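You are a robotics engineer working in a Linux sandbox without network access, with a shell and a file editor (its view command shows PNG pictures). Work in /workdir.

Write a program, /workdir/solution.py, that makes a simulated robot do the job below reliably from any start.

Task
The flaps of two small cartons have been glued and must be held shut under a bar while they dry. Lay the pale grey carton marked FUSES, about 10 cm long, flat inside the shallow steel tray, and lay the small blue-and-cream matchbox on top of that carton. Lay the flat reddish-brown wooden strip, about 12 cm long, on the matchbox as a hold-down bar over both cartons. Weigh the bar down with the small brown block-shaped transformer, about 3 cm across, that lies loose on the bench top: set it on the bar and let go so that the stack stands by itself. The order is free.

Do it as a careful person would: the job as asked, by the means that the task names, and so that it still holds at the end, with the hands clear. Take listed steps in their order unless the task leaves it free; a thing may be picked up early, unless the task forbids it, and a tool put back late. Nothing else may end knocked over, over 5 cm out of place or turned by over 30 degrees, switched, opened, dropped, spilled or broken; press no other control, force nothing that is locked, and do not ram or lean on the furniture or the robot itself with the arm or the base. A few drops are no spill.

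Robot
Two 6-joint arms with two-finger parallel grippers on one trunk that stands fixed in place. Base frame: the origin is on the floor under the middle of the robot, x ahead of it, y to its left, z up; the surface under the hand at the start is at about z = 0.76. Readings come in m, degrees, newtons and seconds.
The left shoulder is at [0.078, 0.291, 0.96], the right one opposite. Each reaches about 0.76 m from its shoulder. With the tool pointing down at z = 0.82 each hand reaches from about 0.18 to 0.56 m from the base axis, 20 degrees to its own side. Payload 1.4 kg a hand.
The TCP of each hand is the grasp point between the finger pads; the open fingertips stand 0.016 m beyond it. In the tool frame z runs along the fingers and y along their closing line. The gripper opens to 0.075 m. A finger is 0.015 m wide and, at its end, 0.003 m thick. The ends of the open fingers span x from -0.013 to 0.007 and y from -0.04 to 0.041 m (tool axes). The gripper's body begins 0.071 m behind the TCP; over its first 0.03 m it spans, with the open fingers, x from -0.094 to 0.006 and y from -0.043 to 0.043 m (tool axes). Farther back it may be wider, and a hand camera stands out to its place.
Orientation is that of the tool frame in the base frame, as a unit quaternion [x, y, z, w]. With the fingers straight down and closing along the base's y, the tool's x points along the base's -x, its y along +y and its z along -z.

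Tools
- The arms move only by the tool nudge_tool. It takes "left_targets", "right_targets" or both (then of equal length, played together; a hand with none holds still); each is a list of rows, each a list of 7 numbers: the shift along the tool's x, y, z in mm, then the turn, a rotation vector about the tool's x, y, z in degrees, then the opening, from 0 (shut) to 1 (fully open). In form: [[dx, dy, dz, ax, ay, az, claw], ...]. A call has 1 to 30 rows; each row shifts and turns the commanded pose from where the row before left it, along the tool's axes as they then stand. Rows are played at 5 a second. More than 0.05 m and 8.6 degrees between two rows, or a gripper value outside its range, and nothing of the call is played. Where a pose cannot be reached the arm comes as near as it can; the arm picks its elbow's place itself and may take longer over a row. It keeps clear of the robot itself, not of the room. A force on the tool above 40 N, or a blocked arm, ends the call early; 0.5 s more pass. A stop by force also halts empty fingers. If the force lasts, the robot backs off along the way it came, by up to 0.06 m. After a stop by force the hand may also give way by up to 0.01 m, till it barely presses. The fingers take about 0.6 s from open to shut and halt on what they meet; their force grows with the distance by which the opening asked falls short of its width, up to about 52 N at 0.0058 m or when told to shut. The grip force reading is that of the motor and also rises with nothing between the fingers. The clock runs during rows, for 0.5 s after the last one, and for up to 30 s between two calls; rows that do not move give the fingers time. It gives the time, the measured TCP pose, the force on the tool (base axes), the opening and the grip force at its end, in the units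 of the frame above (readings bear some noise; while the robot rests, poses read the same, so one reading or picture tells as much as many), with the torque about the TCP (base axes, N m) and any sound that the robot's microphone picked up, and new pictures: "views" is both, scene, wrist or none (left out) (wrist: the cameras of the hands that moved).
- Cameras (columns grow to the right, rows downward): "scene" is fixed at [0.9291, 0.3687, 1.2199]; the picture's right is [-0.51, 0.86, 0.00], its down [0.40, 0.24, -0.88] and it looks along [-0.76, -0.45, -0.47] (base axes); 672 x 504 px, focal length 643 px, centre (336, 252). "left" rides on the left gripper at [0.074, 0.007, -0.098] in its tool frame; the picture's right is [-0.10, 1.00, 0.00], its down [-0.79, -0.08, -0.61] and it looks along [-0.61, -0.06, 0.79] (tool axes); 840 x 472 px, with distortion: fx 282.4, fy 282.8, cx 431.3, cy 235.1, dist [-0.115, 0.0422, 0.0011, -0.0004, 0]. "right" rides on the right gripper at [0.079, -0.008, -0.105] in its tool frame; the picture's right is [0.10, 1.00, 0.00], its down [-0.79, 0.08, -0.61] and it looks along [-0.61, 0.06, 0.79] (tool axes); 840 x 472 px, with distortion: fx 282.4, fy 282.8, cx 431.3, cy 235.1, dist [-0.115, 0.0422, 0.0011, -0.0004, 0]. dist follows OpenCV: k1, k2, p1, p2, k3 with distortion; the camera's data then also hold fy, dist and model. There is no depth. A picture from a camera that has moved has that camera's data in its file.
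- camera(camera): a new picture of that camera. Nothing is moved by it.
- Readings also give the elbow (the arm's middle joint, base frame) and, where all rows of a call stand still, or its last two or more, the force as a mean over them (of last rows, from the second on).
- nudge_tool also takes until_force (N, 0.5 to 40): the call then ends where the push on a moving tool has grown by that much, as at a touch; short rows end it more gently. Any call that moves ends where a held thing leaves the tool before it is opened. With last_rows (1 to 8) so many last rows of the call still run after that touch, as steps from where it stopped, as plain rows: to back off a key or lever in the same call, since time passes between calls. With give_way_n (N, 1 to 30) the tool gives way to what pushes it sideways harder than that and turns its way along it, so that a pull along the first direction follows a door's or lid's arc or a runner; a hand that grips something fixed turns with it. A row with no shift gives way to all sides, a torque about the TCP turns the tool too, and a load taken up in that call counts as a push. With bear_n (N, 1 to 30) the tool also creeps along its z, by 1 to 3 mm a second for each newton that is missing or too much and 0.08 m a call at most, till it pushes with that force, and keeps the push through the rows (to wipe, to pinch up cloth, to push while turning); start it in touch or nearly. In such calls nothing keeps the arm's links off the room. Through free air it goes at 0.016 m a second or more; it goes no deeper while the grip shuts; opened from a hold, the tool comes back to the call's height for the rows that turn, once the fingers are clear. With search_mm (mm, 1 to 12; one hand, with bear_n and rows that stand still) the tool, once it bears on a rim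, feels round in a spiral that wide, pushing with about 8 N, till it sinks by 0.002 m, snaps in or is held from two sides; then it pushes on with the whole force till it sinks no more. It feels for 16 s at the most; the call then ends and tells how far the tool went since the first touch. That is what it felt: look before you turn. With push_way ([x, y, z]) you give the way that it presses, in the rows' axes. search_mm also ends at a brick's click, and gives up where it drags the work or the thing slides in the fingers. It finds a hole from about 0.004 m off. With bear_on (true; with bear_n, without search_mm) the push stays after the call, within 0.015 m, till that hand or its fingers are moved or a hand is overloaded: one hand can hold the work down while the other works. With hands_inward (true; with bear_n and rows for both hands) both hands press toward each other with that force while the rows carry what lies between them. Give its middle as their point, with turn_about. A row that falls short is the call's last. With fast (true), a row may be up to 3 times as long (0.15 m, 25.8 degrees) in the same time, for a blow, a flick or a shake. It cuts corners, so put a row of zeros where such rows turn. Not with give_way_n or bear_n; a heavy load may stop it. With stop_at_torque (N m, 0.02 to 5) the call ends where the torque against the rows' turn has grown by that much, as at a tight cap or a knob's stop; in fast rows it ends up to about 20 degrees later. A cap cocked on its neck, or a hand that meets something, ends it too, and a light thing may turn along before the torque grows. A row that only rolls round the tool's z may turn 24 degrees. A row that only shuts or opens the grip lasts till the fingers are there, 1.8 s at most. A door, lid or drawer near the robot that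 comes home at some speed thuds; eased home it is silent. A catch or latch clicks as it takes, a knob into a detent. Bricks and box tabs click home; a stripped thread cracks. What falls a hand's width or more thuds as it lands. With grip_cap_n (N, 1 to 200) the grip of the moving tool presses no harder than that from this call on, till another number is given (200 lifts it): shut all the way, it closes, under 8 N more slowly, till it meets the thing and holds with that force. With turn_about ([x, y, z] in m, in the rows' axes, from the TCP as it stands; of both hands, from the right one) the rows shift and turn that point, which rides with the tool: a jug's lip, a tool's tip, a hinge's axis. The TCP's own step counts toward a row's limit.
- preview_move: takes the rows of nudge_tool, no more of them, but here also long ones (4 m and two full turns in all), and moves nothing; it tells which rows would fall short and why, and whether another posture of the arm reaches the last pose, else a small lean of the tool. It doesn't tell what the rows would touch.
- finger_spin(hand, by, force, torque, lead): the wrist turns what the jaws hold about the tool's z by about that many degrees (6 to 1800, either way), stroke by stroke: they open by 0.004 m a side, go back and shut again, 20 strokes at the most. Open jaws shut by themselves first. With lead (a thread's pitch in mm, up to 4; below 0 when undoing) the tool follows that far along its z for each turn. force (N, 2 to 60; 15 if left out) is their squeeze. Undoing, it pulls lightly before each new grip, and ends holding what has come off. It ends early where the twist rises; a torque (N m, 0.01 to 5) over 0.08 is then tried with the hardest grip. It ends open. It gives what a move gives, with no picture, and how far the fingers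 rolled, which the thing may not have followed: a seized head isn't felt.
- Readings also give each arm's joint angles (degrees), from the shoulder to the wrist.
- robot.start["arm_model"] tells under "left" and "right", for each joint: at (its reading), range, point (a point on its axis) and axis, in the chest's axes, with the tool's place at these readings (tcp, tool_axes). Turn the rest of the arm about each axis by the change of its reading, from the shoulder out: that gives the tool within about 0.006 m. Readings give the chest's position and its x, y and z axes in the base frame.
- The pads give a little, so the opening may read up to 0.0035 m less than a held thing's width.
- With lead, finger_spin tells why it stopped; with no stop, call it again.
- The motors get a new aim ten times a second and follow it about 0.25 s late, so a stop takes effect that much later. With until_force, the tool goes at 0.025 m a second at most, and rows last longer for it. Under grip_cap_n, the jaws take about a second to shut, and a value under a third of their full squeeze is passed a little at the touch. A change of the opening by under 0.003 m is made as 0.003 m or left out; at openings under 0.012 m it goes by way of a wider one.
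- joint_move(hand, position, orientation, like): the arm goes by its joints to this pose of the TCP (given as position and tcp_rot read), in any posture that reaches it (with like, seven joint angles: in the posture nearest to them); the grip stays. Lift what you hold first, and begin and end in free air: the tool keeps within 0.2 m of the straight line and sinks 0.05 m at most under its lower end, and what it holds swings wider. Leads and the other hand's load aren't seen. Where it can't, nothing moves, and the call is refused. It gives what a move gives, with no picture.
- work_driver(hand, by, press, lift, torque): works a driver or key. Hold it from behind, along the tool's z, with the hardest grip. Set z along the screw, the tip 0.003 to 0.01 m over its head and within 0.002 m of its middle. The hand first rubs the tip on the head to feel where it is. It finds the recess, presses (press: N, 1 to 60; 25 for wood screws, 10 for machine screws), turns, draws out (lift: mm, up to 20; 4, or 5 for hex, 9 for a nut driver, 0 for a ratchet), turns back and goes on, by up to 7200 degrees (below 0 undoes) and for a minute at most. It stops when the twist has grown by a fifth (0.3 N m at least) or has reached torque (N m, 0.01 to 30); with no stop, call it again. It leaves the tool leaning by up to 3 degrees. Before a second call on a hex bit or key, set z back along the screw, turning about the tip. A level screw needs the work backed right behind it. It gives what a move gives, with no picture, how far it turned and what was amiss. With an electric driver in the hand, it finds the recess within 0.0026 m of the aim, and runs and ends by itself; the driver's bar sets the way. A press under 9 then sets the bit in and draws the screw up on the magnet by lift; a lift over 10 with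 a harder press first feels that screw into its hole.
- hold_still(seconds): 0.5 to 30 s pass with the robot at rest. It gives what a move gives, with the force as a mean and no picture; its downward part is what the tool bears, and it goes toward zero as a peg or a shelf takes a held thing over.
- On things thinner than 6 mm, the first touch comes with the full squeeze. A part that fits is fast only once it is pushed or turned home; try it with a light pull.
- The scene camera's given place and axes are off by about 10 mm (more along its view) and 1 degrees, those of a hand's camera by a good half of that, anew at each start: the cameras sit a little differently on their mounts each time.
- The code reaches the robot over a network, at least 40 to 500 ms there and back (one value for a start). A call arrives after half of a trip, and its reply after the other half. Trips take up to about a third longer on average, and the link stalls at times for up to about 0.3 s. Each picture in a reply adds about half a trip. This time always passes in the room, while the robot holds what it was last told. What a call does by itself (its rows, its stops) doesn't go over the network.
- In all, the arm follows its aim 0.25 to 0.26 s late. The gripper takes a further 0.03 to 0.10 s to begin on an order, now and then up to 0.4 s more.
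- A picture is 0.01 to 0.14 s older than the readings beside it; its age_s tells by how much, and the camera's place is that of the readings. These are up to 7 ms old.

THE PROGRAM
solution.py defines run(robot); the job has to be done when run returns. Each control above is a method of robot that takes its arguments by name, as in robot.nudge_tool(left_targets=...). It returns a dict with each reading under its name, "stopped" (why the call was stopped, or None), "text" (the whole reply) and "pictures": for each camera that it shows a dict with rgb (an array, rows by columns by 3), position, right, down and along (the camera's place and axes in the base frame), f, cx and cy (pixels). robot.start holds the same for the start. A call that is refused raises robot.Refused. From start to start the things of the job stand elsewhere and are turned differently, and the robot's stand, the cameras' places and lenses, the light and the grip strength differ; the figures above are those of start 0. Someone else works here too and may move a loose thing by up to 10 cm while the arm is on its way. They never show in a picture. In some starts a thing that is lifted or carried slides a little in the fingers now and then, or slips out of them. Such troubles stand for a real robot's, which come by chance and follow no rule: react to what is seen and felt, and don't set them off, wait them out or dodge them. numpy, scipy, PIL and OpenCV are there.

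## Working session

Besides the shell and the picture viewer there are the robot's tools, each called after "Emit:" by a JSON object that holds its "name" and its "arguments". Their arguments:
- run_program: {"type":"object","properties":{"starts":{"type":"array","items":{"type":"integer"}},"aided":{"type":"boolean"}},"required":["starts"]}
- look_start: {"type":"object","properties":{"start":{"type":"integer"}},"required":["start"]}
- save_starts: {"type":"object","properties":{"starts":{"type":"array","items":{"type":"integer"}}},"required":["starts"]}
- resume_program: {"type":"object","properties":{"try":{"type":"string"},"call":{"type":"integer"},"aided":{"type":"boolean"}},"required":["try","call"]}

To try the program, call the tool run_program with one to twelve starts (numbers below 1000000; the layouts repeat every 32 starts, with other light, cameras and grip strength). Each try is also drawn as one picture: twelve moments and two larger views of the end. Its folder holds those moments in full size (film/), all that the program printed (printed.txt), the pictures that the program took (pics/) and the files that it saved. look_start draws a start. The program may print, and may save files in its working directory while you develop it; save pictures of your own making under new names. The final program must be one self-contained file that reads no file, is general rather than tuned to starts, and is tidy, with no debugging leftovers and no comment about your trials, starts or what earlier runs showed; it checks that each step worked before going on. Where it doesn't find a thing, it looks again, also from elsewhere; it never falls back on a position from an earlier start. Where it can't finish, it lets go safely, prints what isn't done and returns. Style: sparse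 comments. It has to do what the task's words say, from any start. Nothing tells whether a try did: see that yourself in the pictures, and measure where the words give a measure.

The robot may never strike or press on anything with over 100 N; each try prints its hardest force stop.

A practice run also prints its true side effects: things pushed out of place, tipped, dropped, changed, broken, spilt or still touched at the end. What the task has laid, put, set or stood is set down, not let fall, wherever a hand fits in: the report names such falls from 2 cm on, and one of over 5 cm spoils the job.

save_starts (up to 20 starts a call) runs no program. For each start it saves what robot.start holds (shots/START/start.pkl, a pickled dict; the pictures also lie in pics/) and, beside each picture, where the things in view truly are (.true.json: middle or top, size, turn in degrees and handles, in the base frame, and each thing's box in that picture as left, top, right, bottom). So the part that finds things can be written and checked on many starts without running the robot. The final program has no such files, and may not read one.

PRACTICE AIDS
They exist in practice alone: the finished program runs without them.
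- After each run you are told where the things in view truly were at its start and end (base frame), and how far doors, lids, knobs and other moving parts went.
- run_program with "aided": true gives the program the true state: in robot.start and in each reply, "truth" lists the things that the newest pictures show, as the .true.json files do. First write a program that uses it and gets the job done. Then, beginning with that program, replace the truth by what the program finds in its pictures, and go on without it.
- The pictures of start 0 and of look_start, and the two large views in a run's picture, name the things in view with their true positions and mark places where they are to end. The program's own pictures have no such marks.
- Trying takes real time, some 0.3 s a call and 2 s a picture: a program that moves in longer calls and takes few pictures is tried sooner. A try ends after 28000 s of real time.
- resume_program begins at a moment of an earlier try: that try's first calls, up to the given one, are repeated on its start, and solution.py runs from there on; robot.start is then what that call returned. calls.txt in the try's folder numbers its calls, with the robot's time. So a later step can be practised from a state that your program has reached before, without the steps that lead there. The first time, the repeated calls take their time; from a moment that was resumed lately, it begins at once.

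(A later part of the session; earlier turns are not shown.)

View /workdir/out/a.png

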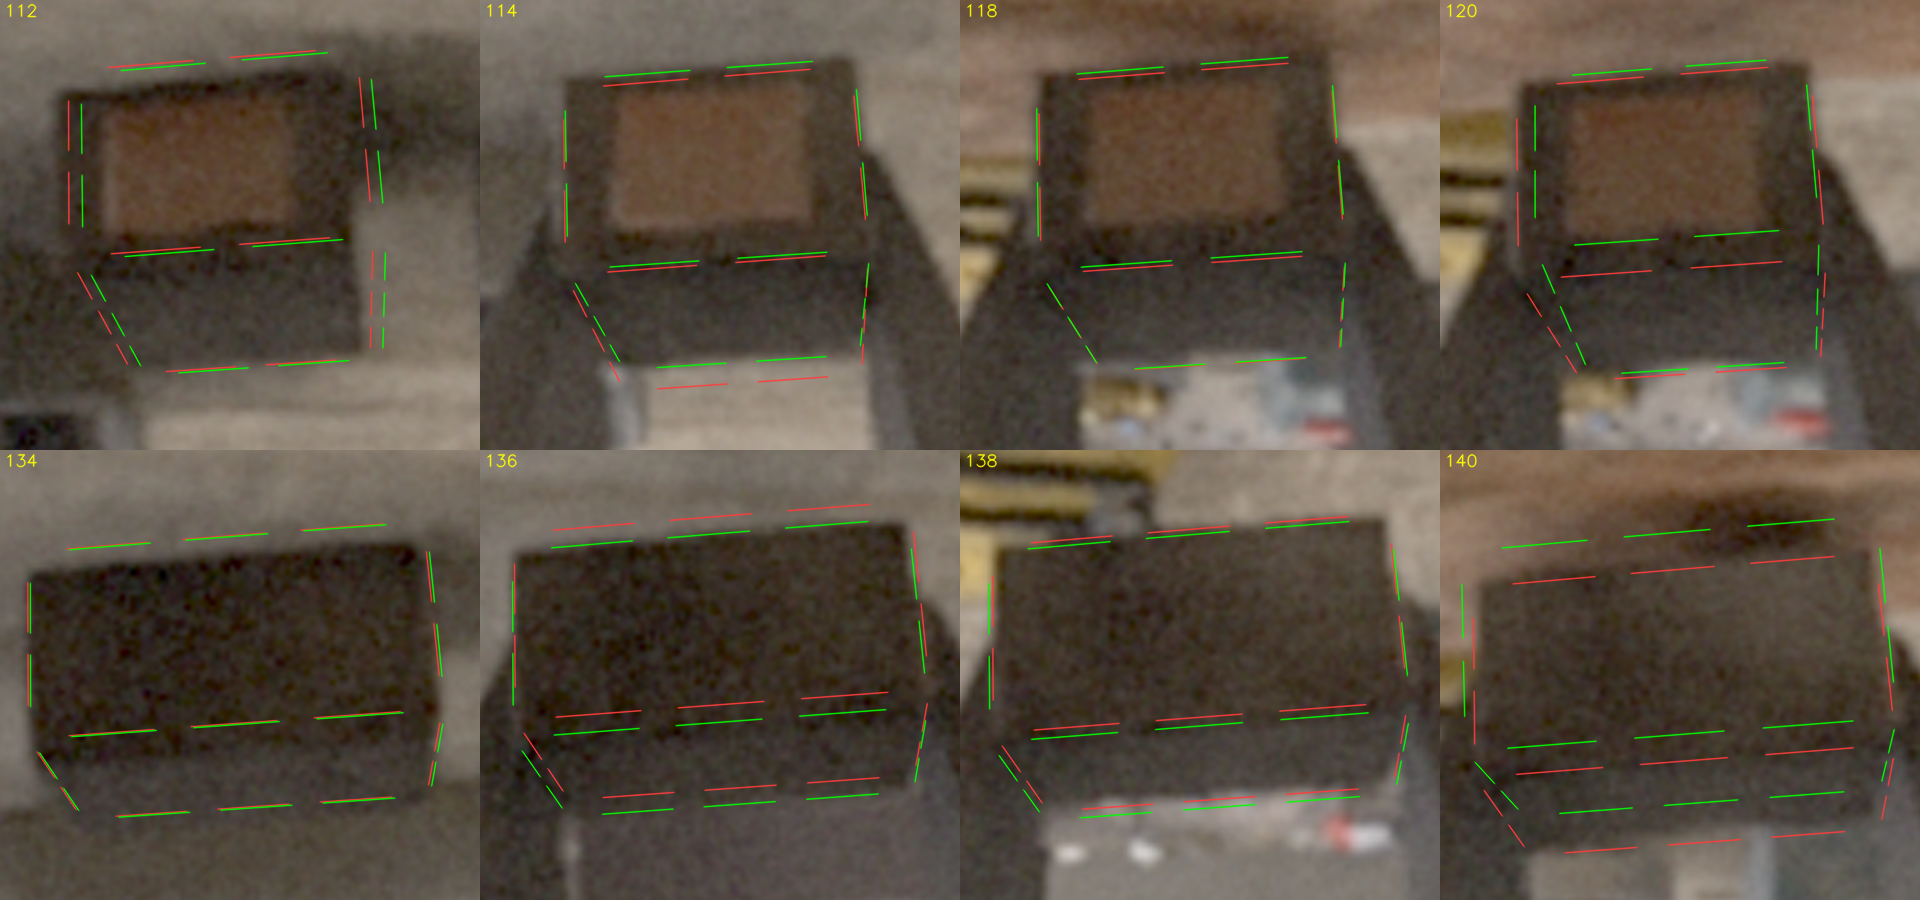

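```bash
cd /workdir && ls && wc -l src/*.py && cat build.sh && cat src/a_geom.py src/b_arm.py
```

```text
build.sh
dev
out
pics
runs
shots
solution.py
src
start0
  157 src/a_geom.py
  206 src/b_arm.py
  305 src/c_see.py
  160 src/d_plan.py
  435 src/e_belief.py
  346 src/f_job.py
 1609 total
#!/bin/bash
cd /workdir; : > solution.py
for f in src/*.py; do [ -s solution.py ] && printf '\n\n' >> solution.py; cat $f >> solution.py; done
for h in "$@"; do cat dev/$h.py >> solution.py; done
python -c "import ast;ast.parse(open('solution.py').read())"; wc -l solution.py
"""Stack the fuse carton, matchbox, wooden strip and transformer in the steel tray."""
import collections
import itertools

import cv2
import numpy as np
from scipy.optimize import least_squares
from scipy.spatial.transform import Rotation

BENCH = 0.76
DEG = np.pi / 180
UP = np.array([0.0, 0.0, 1.0])
SIZES = {"tray": (0.13, 0.09, 0.02), "carton": (0.105, 0.06, 0.03), "matchbox": (0.05, 0.036, 0.014),
         "strip": (0.12, 0.03, 0.012), "transformer": (0.036, 0.026, 0.018)}
STACK = ["tray", "carton", "matchbox", "strip", "transformer"]
TRAY_WALL, TRAY_FLOOR = 0.003, 0.004


class Upset(Exception):
    """A step did not go as planned."""


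class Unfinished(Exception):
    """The job cannot be finished."""


# ---------------------------------------------------------------- geometry

def turn(axis, angle):
    angle = np.asarray(angle, float)
    i, j = (axis + 1) % 3, (axis + 2) % 3
    m = np.zeros(angle.shape + (3, 3))
    m[..., axis, axis] = 1
    m[..., i, i] = m[..., j, j] = np.cos(angle)
    m[..., j, i] = np.sin(angle)
    m[..., i, j] = -np.sin(angle)
    return m


def pose(rot=np.eye(3), pos=np.zeros(3)):
    rot, pos = np.asarray(rot, float), np.asarray(pos, float)
    m = np.zeros(np.broadcast_shapes(rot.shape[:-2], pos.shape[:-1]) + (4, 4))
    m[..., :3, :3], m[..., :3, 3], m[..., 3, 3] = rot, pos, 1
    return m


def inverse(m):
    rot = np.swapaxes(m[..., :3, :3], -1, -2)
    return pose(rot, -(rot @ m[..., :3, 3:])[..., 0])


def carry(m, points):
    return points @ np.swapaxes(m[..., :3, :3], -1, -2) + m[..., None, :3, 3]


def shifted(m, by):
    return pose(m[..., :3, :3], m[..., :3, 3] + by)


def raised(m, height):
    return shifted(m, np.multiply.outer(height, UP))


def stepped(m, step):
    """Pose m after a shift and a turn (rotation vector) in its own axes."""
    rot = Rotation.from_rotvec(step[..., 3:].reshape(-1, 3)).as_matrix()
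    return m @ pose(rot.reshape(*step.shape[:-1], 3, 3), step[..., :3])


def step_between(a, b):
    m = inverse(a) @ b
    return np.r_[m[:3, 3], Rotation.from_matrix(m[:3, :3]).as_rotvec()]


def step_change(m):
    """Turns a small step in some frame into the same step in the frame m, given in that one."""
    back = m[:3, :3].T
    return np.block([[back, back @ np.cross(m[:3, 3], np.eye(3))], [np.zeros((3, 3)), back]])


def unit(v):
    return v / (np.linalg.norm(v, axis=-1, keepdims=True) + 1e-12)


def wrap(angle, period=2 * np.pi):
    return (angle + period / 2) % period - period / 2


def heading(m):
    return np.arctan2(m[..., 1, 0], m[..., 0, 0])


def box_distance(points, where, size):
    q = np.abs((points - where[:3, 3]) @ where[:3, :3]) - np.asarray(size) / 2
    return np.linalg.norm(np.maximum(q, 0), axis=-1) + np.minimum(q.max(-1), 0)


def box_points(size, spacing=0.015):
    axes = [np.linspace(-s / 2, s / 2, max(2, int(s / spacing) + 1)) for s in size]
    return np.stack(np.meshgrid(*axes, indexing="ij"), -1).reshape(-1, 3)


def behind(points, where, size):
    """Which points a box hides from a camera at the origin."""
    eye = inverse(where)[:3, 3]
    rays = points @ where[:3, :3] + 1e-12
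    a, b = ((side * np.asarray(size) / 2 - eye) / rays for side in (-1, 1))
    enter, leave = np.minimum(a, b).max(-1), np.maximum(a, b).min(-1)
    return (enter < leave) & (enter < 1) & (leave > 0)


# ---------------------------------------------------------------- arm and hand

DOWN = np.diag([-1.0, 1.0, -1.0])
UPPER, FORE, FORE_BEND = 0.264, np.hypot(0.245, 0.06), np.arctan2(0.06, 0.245)
SHOULDER_OUT, WRIST_LINK = 0.02, 0.074
WRIST_TO_TCP = np.array([0.044, 0.0, 0.1663])
JOINT_LOW = np.array([-140, -88, 29, -88, -88, -118]) * DEG
JOINT_HIGH = np.array([140, 118, 175, 88, 88, 118]) * DEG
FULL_GAP = 0.075


def tool_axes(yaw, lean):
    """Fingers down, closing across `yaw`, leaning along it."""
    return turn(2, yaw) @ turn(1, -np.asarray(lean)) @ DOWN


def solve_joints(base, tcp):
    """Joint angles for TCP poses, and how far the elbow is from being stretched."""
    w = tcp[..., :3, 3] - tcp[..., :3, :3] @ WRIST_TO_TCP - base
    swing = np.arctan2(w[..., 1], w[..., 0])
    rot = turn(2, -swing) @ tcp[..., :3, :3]
    pitch = np.arctan2(-rot[..., 2, 2], rot[..., 0, 2])
    side = np.arcsin(np.clip(rot[..., 1, 2], -1, 1))
    u = np.hypot(w[..., 0], w[..., 1]) - SHOULDER_OUT - WRIST_LINK * np.cos(pitch)
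    v = w[..., 2] + WRIST_LINK * np.sin(pitch)
    bend = np.arccos(np.clip((u * u + v * v - UPPER ** 2 - FORE ** 2) / (2 * UPPER * FORE), -1, 1))
    lift = np.pi / 2 - np.arctan2(v, u) - np.arctan2(FORE * np.sin(bend), UPPER + FORE * np.cos(bend))
    elbow = bend + FORE_BEND
    rest = np.swapaxes(turn(1, pitch - np.pi / 2) @ turn(0, side) @ DOWN, -1, -2) @ rot
    q = np.stack([swing, lift, elbow, wrap(pitch - lift - elbow + np.pi / 2), side, heading(rest)], -1)
    return q, UPPER + FORE - np.hypot(u, v)


def arm_shape(base, q):
    """TCP poses for joint angles, and the elbow, forearm end and wrist points."""
    swing, lift, elbow, flex, side, roll = np.moveaxis(q, -1, 0)
    plane = turn(2, swing)

    def link(length, from_upright):
        return length * (plane @ turn(1, from_upright))[..., 2]

    a = base + SHOULDER_OUT * plane[..., 0] + link(UPPER, lift)
    b = a + link(FORE, lift + elbow - FORE_BEND)
    c = b + link(WRIST_LINK, lift + elbow + flex)
    rot = plane @ turn(1, lift + elbow + flex - np.pi) @ turn(0, side) @ DOWN @ turn(2, roll)
    return pose(rot, c + rot @ WRIST_TO_TCP), np.stack([a, b, c], -2)
# Finger outline in the tool frame: z, front x, back x, inner y and outer y beyond the half gap.
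FINGER = np.array([
    [16.0, 5.3, -3.0, 0.0, 3.4],
    [6.0, 6.6, -13.9, 0.2, 4.2],
    [-10.0, 5.9, -28.8, 1.1, 7.6],
    [-32.0, 5.9, -48.7, 2.5, 16.9],
    [-54.0, 7.1, -67.4, 3.4, 24.5],
    [-71.0, 7.0, -94.0, 4.0, 27.0]]) / 1000
HAND_BODY = [((0.1, 0.13, 0.03), (-0.043, 0, -0.079)), ((0.09, 0.08, 0.16), (-0.044, 0, -0.17)),
             ((0.11, 0.045, 0.045), (0.052, 0, -0.113))]
PAD = np.array([-0.002, 0.0, 0.009])
FRICTION = np.array([0.2, 0.8, 0.45, 0.35, 0.3, 0.3]) * DEG
PARKED = np.array([15, -20, 75, 45, 0, 0]) * DEG
TUCKED = np.array([0, -30, 105, 85, 0, 0]) * DEG
GRIP_FORCE, WIPE_FORCE = 25, 7


def finger_points(gap, levels):
    """Corners of both fingers at the given tool z: finger, level, corner, xyz."""
    front, back, inner, outer = (np.interp(-levels, -FINGER[:, 0], FINGER[:, i]) for i in range(1, 5))
    x = np.stack([front, front, back, back], -1)
    y = np.stack([inner, outer, outer, inner], -1) + gap / 2
    z = np.repeat(levels[:, None], 4, 1)
    return np.stack([np.stack([x, sign * y, z], -1) for sign in (-1, 1)])


def hand_balls(gap):
    """The hand as points with radii, in the tool frame."""
    fingers = finger_points(gap, np.array([16, 8, 0, -10, -20, -32, -44, -56, -71]) / 1000).reshape(-1, 3)
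    body = [[x, y, -0.086, 0.018] for x in (-0.008, -0.08) for y in (-0.03, 0.0, 0.03)]
    body += [[-0.044, 0, -0.13, 0.034], [0.04, 0, -0.115, 0.012], [0.085, 0, -0.112, 0.021]]
    return np.vstack([np.c_[fingers, np.zeros(len(fingers))], body])


class Arm:
    """One arm, with the pose it was last told and the pose it reads."""

    def __init__(self, rig, name):
        self.rig, self.name = rig, name
        self.side = 1 if name == "left" else -1
        self.base = np.array([0.06, 0.3 * self.side, 0.96])
        self.told = self.read
        self.claw = min(1.0, self.gap / FULL_GAP)
        self.parked = False

    @property
    def read(self):
        state = self.rig.state
        return pose(Rotation.from_quat(state[self.name + "_tcp_rot"]).as_matrix(), state[self.name + "_position"])

    @property
    def gap(self):
        return self.rig.state[self.name + "_finger_gap"]

    def joints(self, tcp):
        return solve_joints(self.base, tcp)[0]

    def tcp(self, q):
        return arm_shape(self.base, q)[0]

    def margins(self, tcp):
        q, slack = solve_joints(self.base, tcp)
        return slack, np.minimum(q - JOINT_LOW, JOINT_HIGH - q).min(-1)

    def within_reach(self, tcp, stiff=0.05):
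        """The nearest pose that the joints allow; `stiff` is the shift in m that is as bad as a radian of turn."""
        q = self.joints(tcp)
        low, high = JOINT_LOW + 1.5 * DEG, JOINT_HIGH - 1.5 * DEG
        if np.all((q > low) & (q < high)):
            return tcp
        weights = np.repeat([1, stiff], 3) * 1000
        fit = least_squares(lambda q: step_between(tcp, self.tcp(q)) * weights,
                            np.clip(q, low + 1e-3, high - 1e-3), bounds=(low, high), max_nfev=25)
        return self.tcp(fit.x)

    def above(self, tcp, height):
        return self.within_reach(raised(tcp, height), 0.2)

    def line(self, start, end, step=0.024, angle=6.5 * DEG):
        """Poses from start to end, evenly spaced in the joints."""
        q0, q1 = self.joints(start), self.joints(end)
        for n in range(1, 120):
            path = self.tcp(q0 + np.linspace(0, 1, n + 1)[:, None] * (q1 - q0))
            moves = inverse(path[:-1]) @ path[1:]
            if (np.linalg.norm(moves[:, :3, 3], axis=1).max() <= step
                    and Rotation.from_matrix(moves[:, :3, :3]).magnitude().max() <= angle):
                break
        return list(path[1:])

    def play(self, path, **options):
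        """Send the poses as rows."""
        for first in range(0, len(path), 30):
            rows, last = [], self.told
            for target in path[first:first + 30]:
                step = step_between(last, target)
                rows.append([*map(float, step[:3] * 1000), *map(float, step[3:] / DEG), float(self.claw)])
                last = target
            reply = self.rig.call("nudge_tool", **{self.name + "_targets": rows}, **options)
            trouble = reply["stopped"] or ("out of reach" in reply["text"] and "out of reach")
            self.told = self.read if trouble else last
            if trouble:
                raise Upset(f"the {self.name} arm stopped: {trouble}")

    def go(self, *stations, step=0.024):
        """Move through the stations and come to rest near the last."""
        self.parked = False
        path, last = [], self.told
        for station in stations:
            path += self.line(last, station, step)
            last = station
        self.play(path + [last])

    def arrive(self, target, stations=(), again=False):
        """Come to the target with every joint turning the way it will turn on a further descent.

        The joints' friction then leaves the same lag each time, and a second arrival takes it out.
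        """
        self.parked = False
        goal = self.joints(target)
        way = np.where(goal - self.joints(raised(target, 0.004)) < -1e-6, -1.0, 1.0)
        lead = self.joints(self.told) - self.joints(self.read) if again else way * FRICTION
        lead = np.clip(lead, -2 * FRICTION, 2 * FRICTION)
        above = self.joints(self.above(target, 0.006))
        end, via = (self.tcp(np.clip(q, JOINT_LOW, JOINT_HIGH))
                    for q in (goal + lead, above - way * FRICTION * [1.5, 1, 1, 1, 1.5, 1.5]))
        path, last = [], self.told
        for station in (*stations, via):
            path += self.line(last, station)
            last = station
        self.play(path + [via] + self.line(via, end, 0.003) + [end])

    def descend(self, target):
        """Sink straight to the target; False if something stopped the hand first."""
        usual = np.abs(target[2, 3] - self.tcp(self.joints(target) + np.diag(FRICTION))[:, 2, 3]).sum()
        least_lag = (self.read - self.told)[2, 3]
        for _ in range(40):
            height = (self.read - target)[2, 3]
            if height < 0.0007:
                return True
            drop = min(np.clip(height - 0.004, 0.003, 0.008), max(height, 0.0015))
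            aside = np.clip(0.5 * (target - self.read)[:2, 3], -drop / 3, drop / 3)
            end = shifted(self.told, [*aside, -drop])
            self.play(self.line(self.told, end, 0.002) + [end])
            left, lag = (self.read - target)[2, 3], (self.read - self.told)[2, 3]
            least_lag = min(lag, least_lag + 0.0005)
            pressing = left < 0.003 or lag > (least_lag + 0.003 if left < 0.005 else usual + 0.007)
            if height - left < 0.4 * drop and pressing:
                break
        return False

    def wipe(self, way):
        """Move along a level way, bearing down lightly."""
        path = [shifted(self.told, share * way) for share in np.r_[np.zeros(5), np.linspace(0, 1, 22)]]
        self.play(path, bear_n=WIPE_FORCE, push_way=[*map(float, -self.told[2, :3])])
        self.told = self.read

    def anchor(self):
        """Tell the arm in absolute terms to be where it is; rows that were cut short leave its aim unknown."""
        read, state = self.read, self.rig.state
        try:
            self.rig.call("joint_move", hand=self.name, position=state[self.name + "_position"],
                          orientation=state[self.name + "_tcp_rot"], like=state[self.name + "_joint angles"])
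        except self.rig.robot.Refused:
            return
        self.told = read

    def relax(self):
        """Drop the lead, so that the arm stays put and presses on nothing."""
        self.play(self.line(self.told, self.read, 0.008))

    def set_gap(self, gap, rows=1, **options):
        self.claw = float(np.clip(gap / FULL_GAP, 0, 1))
        self.play([self.told] * rows, **options)

    def park(self):
        """Fold the arm up high, out of the other arm's way and the cameras' view."""
        if self.parked:
            return
        q = self.joints(self.read)
        inward = PARKED * [-self.side, 1, 1, 1, 1, 1]
        stations = []
        if self.read[2, 3] < 0.94:
            stations.append(self.above(self.read, 0.94 - self.read[2, 3]))
        if -self.side * q[0] < PARKED[0]:
            stations.append(self.tcp(np.r_[q[0], TUCKED[1:]]))
        self.go(*stations, self.tcp(np.r_[q[0], inward[1:]]), self.tcp(inward), step=0.04)
        if np.linalg.norm((self.read - self.told)[:3, 3]) > 0.05:
            raise Upset(f"the {self.name} arm did not get out of the way")
        self.parked = True


class Rig:
    """The robot with its newest readings."""

    def __init__(self, robot):
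        self.robot = robot
        self.state = dict(robot.start)
        self.arms = [Arm(self, "left"), Arm(self, "right")]

    def call(self, control, **arguments):
        reply = getattr(self.robot, control)(**arguments)
        self.state.update(reply)
        return reply

    def picture(self, camera):
        return self.call("camera", camera=camera)["pictures"][camera]
```

```bash
cd /workdir && cat src/c_see.py
```

```text
# ---------------------------------------------------------------- pictures

# Colours as log brightness, pinkness and yellowness, all against the bench: share, mean, spread.
COLOURS = {
    "tray": [
        (0.090, -0.79, -0.002, -0.03, 0.31, 0.012, 0.067), (0.034, -0.13, -0.011, -0.14, 0.26, 0.008, 0.036),
        (0.029, -0.79, 0.030, -0.15, 0.46, 0.031, 0.073)],
    "carton": [
        (0.104, 0.09, 0.041, -0.19, 0.25, 0.013, 0.056), (0.051, -0.65, 0.057, -0.14, 0.33, 0.022, 0.067)],
    "matchbox": [
        (0.031, 0.27, -0.024, -0.11, 0.19, 0.009, 0.025), (0.040, -1.01, 0.222, 0.11, 0.29, 0.057, 0.109),
        (0.059, 0.02, -0.134, -0.32, 0.27, 0.034, 0.066), (0.025, -0.30, -0.006, 0.05, 0.44, 0.023, 0.103)],
    "strip": [
        (0.030, -0.71, 0.091, 0.38, 0.25, 0.024, 0.089), (0.141, -0.01, 0.085, 0.21, 0.25, 0.024, 0.070)],
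    "transformer": [
        (0.007, -1.56, 0.013, 0.19, 0.23, 0.017, 0.097), (0.026, -0.99, 0.115, 0.25, 0.31, 0.039, 0.112),
        (0.096, -0.66, 0.027, -0.03, 0.31, 0.014, 0.062)],
    "bench": [
        (0.092, -0.13, 0.005, 0.03, 0.17, 0.007, 0.035), (0.084, 0.10, -0.002, -0.01, 0.13, 0.006, 0.028)],
    "other": [
        (0.053, -0.78, 0.005, -0.02, 0.72, 0.019, 0.141), (0.008, -0.51, -0.068, 0.37, 0.61, 0.115, 0.375)]}
GRAIN = np.array([0.16, 0.016, 0.05], np.float32)
WORK_MIDDLE = np.array([0.5, -0.08, BENCH])


def blur(image, sigma):
    return cv2.GaussianBlur(image, (0, 0), sigma)


def look_up(image, pixels):
    flat = pixels.reshape(-1, 2).astype(np.float32)
    rows = np.resize(flat, (len(flat) // 1024 + 1, 1024, 2))
    values = cv2.remap(image, rows, None, cv2.INTER_LINEAR).reshape(rows.size // 2, -1)
    return values[:len(flat)].reshape(*pixels.shape[:-1], values.shape[1])


class View:
    """A picture with its lens and the maps that things are matched against."""

    def __init__(self, picture):
        self.stated = pose(np.array([picture["right"], picture["down"], picture["along"]]).T, picture["position"])
        self.focal = np.array([picture["f"], picture.get("fy", picture["f"])], np.float32)
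        self.centre = np.array([picture["cx"], picture["cy"]], np.float32)
        self.bend = [float(k) for k in picture.get("dist", np.zeros(4))[:4]]
        r, g, b = np.moveaxis(np.log(np.asarray(picture["rgb"], np.float32)[..., :3] + 6), -1, 0)
        yellow = (r + g) / 2 - b
        self.colour = np.dstack([(r + g + b) / 3, blur(r - g - 0.44 * yellow, 0.8), blur(yellow, 0.8)])
        self.free = np.ones(r.shape, np.float32)
        self.shares = self.ridges = None

    def project(self, points):
        """Pixels of points given in the camera's frame."""
        depth = np.maximum(points[..., 2], 0.01)
        x, y = points[..., 0] / depth, points[..., 1] / depth
        k1, k2, p1, p2 = self.bend
        r = np.minimum(x * x + y * y, 4)
        k = 1 + r * (k1 + k2 * r) + 2 * (p1 * y + p2 * x)
        return np.stack([x * k + p2 * r, y * k + p1 * r], -1) * self.focal + self.centre

    def cover(self, points, margin, mask=None):
        """Blank out the convex body with these corners."""
        mask = self.free if mask is None else mask
        a, b = np.triu_indices(len(points), 1)
        between = points[a] + np.linspace(0, 1, 4)[:, None, None] * (points[b] - points[a])
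        hull = cv2.convexHull(self.project(between.reshape(-1, 3)).round().astype(np.int32))
        cv2.fillConvexPoly(mask, hull, 0)
        cv2.polylines(mask, [hull], True, 0, int(2 * margin + 1))

    def bench_colour(self, camera):
        """The commonest colour where the bench should be, and the share of the picture that has it."""
        rows, columns = np.mgrid[4:self.free.shape[0]:8, 4:self.free.shape[1]:8].reshape(2, -1)
        rays = np.c_[(np.c_[columns, rows] - self.centre) / self.focal, np.ones(len(rows))] @ camera[:3, :3].T
        spots = camera[:3, 3] + rays * ((BENCH - camera[2, 3]) / np.minimum(rays[:, 2], -1e-3))[:, None]
        on = (np.linalg.norm(spots - WORK_MIDDLE, axis=1) < 0.3) & (self.free[rows, columns] > 0)
        colours = self.colour[rows, columns][on]
        colours = colours[colours[:, 0] > 4.1]
        if len(colours) < 50:
            return np.array([4.7, 0.03, 0.33], np.float32), 0.0
        near = np.exp(-0.5 * (((colours[::len(colours) // 60 + 1, None] - colours) / GRAIN) ** 2).sum(-1))
        weights = near[near.sum(1).argmax()]
        for _ in range(6):
            middle = weights @ colours / weights.sum()
            weights = np.exp(-0.5 * (((colours - middle) / (GRAIN * [2, 1, 1])) ** 2).sum(-1))
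        return middle.astype(np.float32), weights.sum() / len(rows)

    def interpret(self, bench):
        """Work out each pixel's chance of being each thing, and the way its edge runs."""
        colour = blur(self.colour, 0.8) - bench
        likely = {}
        for name, blobs in COLOURS.items():
            likely[name] = 1e-12
            for share, *rest in blobs:
                mean, spread = np.float32(rest[:3]), np.float32(rest[3:])
                off = ((colour - mean) / spread) ** 2 @ np.ones(3, np.float32)
                likely[name] = likely[name] + np.float32(share / spread.prod()) * np.exp(-0.5 * np.minimum(off, 60))
        total = sum(likely.values())
        self.shares = {name: value / total for name, value in likely.items()}
        dx, dy = (cv2.Sobel(colour / GRAIN, -1, *order, scale=1 / 8) for order in ((1, 0), (0, 1)))
        xx, yy, xy = (blur((a * b) @ np.ones(3, np.float32), 1.0) for a, b in ((dx, dx), (dy, dy), (dx, dy)))
        self.ridges = np.dstack([xx - yy, 2 * xy]) / (xx + yy + 0.25)[..., None]


def rails(rings, count, trim=0.0):
    """Samples along the lengthwise edges of a loft: point, half a step along, and both faces' normals."""
    along, across = np.diff(rings, axis=0), np.roll(rings, -1, 1) - rings
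    normals = unit(np.cross(across[:-1] + across[1:], along + np.roll(along, -1, 1)))
    outward = rings + across / 2 - rings.mean(1, keepdims=True)
    normals *= np.sign((normals * outward[1:]).sum(-1, keepdims=True))
    shares = trim + (1 - 2 * trim) * (np.arange(count) + 0.5)[:, None, None, None] / count
    parts = np.broadcast_arrays(rings[:-1] + shares * along, along * (0.5 - trim) / count,
                                normals, np.roll(normals, 1, 1))
    return np.stack(parts, -2).reshape(-1, 4, 3)


def box_edges(size, spacing, corner):
    edges = []
    for axis, length in enumerate(size):
        rings = np.array([[[end, -1, -1], [end, 1, -1], [end, 1, 1], [end, -1, 1]] for end in (-1, 1)])
        trim = min(corner / length, 0.2)
        edges.append(rails(np.roll(rings, axis, -1) * np.array(size) / 2, max(1, round(length / spacing)), trim))
    return np.concatenate(edges)


def rim_edges(spacing):
    """The tray's rim, as a blade along the top of each wall."""
    size = np.array(SIZES["tray"]) - TRAY_WALL
    edges = box_edges(size, spacing, 0.011)
    edges = edges[edges[:, 0, 2] > 0.49 * size[2]]
    side = edges[:, 2] + edges[:, 3] - UP
    edges[:, 2], edges[:, 3] = 0.02 * UP + side, 0.02 * UP - side
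    return edges


def finger_edges(gap):
    return np.concatenate([rails(rings, 3) for rings in finger_points(gap, np.array([14, 6, -10, -32, -50]) / 1000)])


def facing(normals, points):
    """Cosines between the normals and the way to the camera."""
    return -(normals * unit(points)).sum(-1)


def edge_lines(view, edges, where, rounding=0.0):
    """The edges in view: their picks, pixels, half steps, outward normals, and pixels per step of the pose."""
    points = carry(where, edges[:, 0])
    along, first, second = np.moveaxis(edges[:, 1:] @ where[:3, :3].T, 1, 0)
    most, least = np.sort([facing(first, points), facing(second, points)], 0)[::-1]
    outward = unit(np.cross(along, points))
    outward *= np.sign((outward * (first + second)).sum(-1, keepdims=True))
    rim = least < 0.06
    points = points + rounding * (np.where(rim[:, None], outward, unit(first + second)) - first - second)
    pixels = view.project(points)
    steps = view.project(points + along) - pixels
    normals = unit(steps[:, ::-1] * [1, -1])
    normals *= np.sign((normals * (view.project(points + 0.001 * outward) - pixels)).sum(-1, keepdims=True))
    pull = np.stack([(normals * (view.project(points + 1e-4 * axis) - pixels)).sum(-1) / 1e-4
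                     for axis in where[:3, :3].T], -1)
    shown = (most > 0.06) & (points[:, 2] > 0.03) & (np.linalg.norm(steps, axis=1) > 1.0)
    return shown, rim, points, pixels, steps, normals, np.c_[pull, np.cross(edges[:, 0], pull)]


def edge_strength(view, pixels, steps, normals, reach, bright_line):
    """How strong an edge is at each half pixel to either side of where it is expected."""
    offsets = np.arange(-reach - 2, reach + 2.1, 0.5)
    grid = (pixels[:, None, None] + offsets[:, None, None] * normals[:, None, None]
            + np.linspace(-0.85, 0.85, 7)[:, None] * steps[:, None, None])
    profile = look_up(view.colour, grid).mean(2) / GRAIN
    step = (profile[:, 6:-2] - profile[:, 2:-6]) / 2
    line = profile[:, 4:-4, 0] - np.maximum(profile[:, 8:, 0], profile[:, :-8, 0])
    strength = np.linalg.norm(step, axis=-1) + bright_line[:, None] * np.maximum(line, 0)
    return offsets[4:-4], strength, step[..., 0]


def nearest_peaks(offsets, strength, expected, width):
    """Per edge the offset and strength of the peak that best suits the expected offset."""
    left, middle, right = strength[:, :-2], strength[:, 1:-1], strength[:, 2:]
    places = offsets[1:-1] + 0.25 * (right - left) / np.maximum(2 * middle - left - right, 1e-6)
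    merit = np.where((middle > left) & (middle >= right), middle, 0)
    best = (merit * np.exp(-0.5 * np.minimum(((places - expected[:, None]) / width) ** 2, 60))).argmax(1)
    rows = np.arange(len(best))
    return np.clip(places[rows, best], offsets[0], offsets[-1]), merit[rows, best]


def fit_edges(view, edges, where, expected, spread, usable, rounding=0.0, bright_line=False, dark=False):
    """Draw a pose onto the picture's edges. Returns it, what the edges tell of it, and how many agree."""
    precision = np.linalg.inv(spread)
    bright_line = np.broadcast_to(bright_line, len(edges))
    for width in (2.5, 1.5, 1.0):
        shown, rim, points, pixels, steps, normals, slope = edge_lines(view, edges, where, rounding)
        pick = shown & usable(points) & (look_up(view.free, pixels)[:, 0] > 0.9)
        if pick.sum() < 3:
            return where, np.zeros((6, 6)), np.zeros(6), 0.0
        offsets, strength, rise = edge_strength(view, pixels[pick], steps[pick], normals[pick],
                                                round(2.4 * width) + 1, bright_line[pick])
        if dark:
            strength = np.where(rim[pick, None], np.maximum(rise, 0), np.abs(rise))
        slope, length = slope[pick], np.minimum(np.linalg.norm(steps[pick], axis=1) / 6, 1)
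        drift, step = step_between(expected, where), np.zeros(6)
        for _ in range(4):
            found, merit = nearest_peaks(offsets, strength, slope @ step, width)
            agree = merit ** 2 / (merit ** 2 + 0.25) / (1 + ((found - slope @ step) / (0.8 * width)) ** 2)
            weighted = slope.T * agree * length
            step = np.linalg.solve(precision + weighted @ slope, weighted @ found - precision @ drift)
        where = stepped(where, step)
    return where, weighted @ slope, weighted @ (found - slope @ step), agree @ length / length.sum()


def best_pose(rate, where, spread, chance, tries=1200):
    """The best rated pose, or set of poses, among those that the spread allows."""
    lever = np.resize(np.repeat([1, 0.05], 3), len(spread))
    sizes, ways = np.linalg.eigh(spread * np.outer(lever, lever))
    root = (ways * np.sqrt(np.abs(sizes)))[:, -9:].T / lever
    draws = 1.3 * chance.standard_normal((tries, len(root)))
    draws[0] = 0
    for scatter in (0.5, 0.3, 0.15, 0.08, 0.0):
        poses = stepped(where, (draws @ root).reshape(-1, *where.shape[:-2], 6))
        order = np.argsort(0.006 * (draws ** 2).sum(1) - rate(poses))[:16]
        draws = np.r_[draws[order], np.repeat(draws[order], 16, 0) + chance.normal(0, scatter, (256, len(root)))]
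    return poses[order[0]]


class Shape:
    """A thing as samples on its edges and faces."""

    def __init__(self, name):
        self.name, size = name, np.array(SIZES[name])
        self.rounding = {"strip": 0.002, "tray": 0.001}.get(name, 0.0005)
        self.rough = box_edges(size, max(size[0] / 5, 0.012), 0.011 if name == "tray" else 0.002)
        self.fine = box_edges(size, 0.011, 0.002)
        self.bright_line = name == "tray"
        if name == "tray":
            self.rough, self.fine = self.rough[self.rough[:, 0, 2] > 0.49 * size[2]], rim_edges(0.011)
        spots = []
        for axis, side in itertools.product(range(3), (-1, 1)):
            grid = np.unique(box_points(size * np.where(np.arange(3) == axis, 0, 0.72), size[0] / 5), axis=0)
            normal = side * np.eye(3)[axis]
            spots += [(p + normal * size / 2, normal * size.prod() / size[axis] / len(grid)) for p in grid]
        self.spots = np.array(spots)

    def rater(self, view, edges=slice(None), spots=slice(None)):
        """A function that rates poses in the camera's frame by colour inside and outside, and by edges."""
        own = np.dstack([view.shares[self.name], np.ones_like(view.free)]) * view.free[..., None]
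        ridges = np.dstack([view.ridges, np.ones_like(view.free)]) * view.free[..., None]
        edges, spots = self.rough[edges].astype(np.float32), self.spots[spots].astype(np.float32)

        def mean(values, weights):
            total = (values * weights[..., None]).sum(1)
            return total[:, 0] / (total[:, 1] + 0.1 * weights.sum(1) + 1e-9)

        def rate(poses):
            poses = poses.astype(np.float32)
            eye = inverse(poses)[:, None, :3, 3].astype(np.float32)
            pixels = view.project(carry(poses, edges[:, 0]))
            steps = view.project(carry(poses, edges[:, 0] + edges[:, 1])) - pixels
            length = np.hypot(steps[..., 0], steps[..., 1]) + 1e-6
            normals = steps[..., ::-1] * np.float32([1, -1]) / length[..., None]
            normals *= np.sign((normals * (pixels - view.project(poses[:, None, :3, 3]))).sum(-1, keepdims=True))
            first, second = (((eye - edges[:, 0]) * edges[:, k]).sum(-1) > 0 for k in (2, 3))
            nx, ny = np.moveaxis(normals, -1, 0)
            cos, sin, free = np.moveaxis(look_up(ridges, pixels), -1, 0)
            edge = mean(np.stack([cos * (nx * nx - ny * ny) + 2 * sin * nx * ny, free], -1), length * (first | second))
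            margin = np.maximum(2.5, 0.002 * view.focal[0] / poses[:, 2, 3])[:, None, None]
            within, outside = (mean(look_up(own, pixels + side * margin * normals), length * (first ^ second))
                               for side in (-1, 1))
            area = np.maximum((unit(eye - spots[:, 0]) * spots[:, 1]).sum(-1), 0)
            inside = mean(look_up(own, view.project(carry(poses, spots[:, 0]))), area)
            return 0.5 * inside + 0.7 * within - 0.9 * outside + 0.8 * edge

        return rate


class Skin:
    """The pattern on a thing's faces as one picture showed it, to know the thing's pose again by."""

    def __init__(self, view, name, where):
        self.frame, size, eye = view.frame, np.array(SIZES[name]), inverse(where)[:3, 3]
        normals = np.diag(np.sign(eye))
        grids = [np.unique(box_points((size - 0.004) * (normal == 0), size.sum() / 55), axis=0) + normal * size / 2
                 for normal in normals]
        face = np.repeat(range(3), [len(grid) for grid in grids])
        points = np.concatenate(grids)
        seen = look_up(self.pattern(view), view.project(carry(where, points)))
        weights = seen[:, 3] * (unit(eye - points) * normals[face]).sum(1)
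        keep = weights > 0.2
        self.points, self.colours, self.weights = points[keep].astype(np.float32), seen[keep, :3], weights[keep]
        self.faces = np.eye(3, dtype=np.float32)[face[keep]]

    @staticmethod
    def pattern(view):
        return np.dstack([blur(view.colour, 1.5) / GRAIN, view.free])

    def rater(self, view):
        """A function that tells how well the pattern correlates with the picture at given poses."""
        pattern, noise = self.pattern(view), 0.3 * self.weights.sum() + 1e-9

        def rate(poses):
            seen = look_up(pattern, view.project(carry(poses.astype(np.float32), self.points)))
            weights = (seen[..., 3] * self.weights).astype(np.float32)[..., None]
            shares = np.swapaxes(weights * self.faces, 1, 2)
            shares /= shares.sum(2, keepdims=True) + 1e-6
            a, b = (colours - self.faces @ (shares @ colours) for colours in (seen[..., :3], self.colours))
            aa, bb, ab = ((weights * p * q).sum((1, 2)) for p, q in ((a, a), (b, b), (a, b)))
            return ab / np.sqrt((aa + noise) * (bb + noise))

        return rate
```

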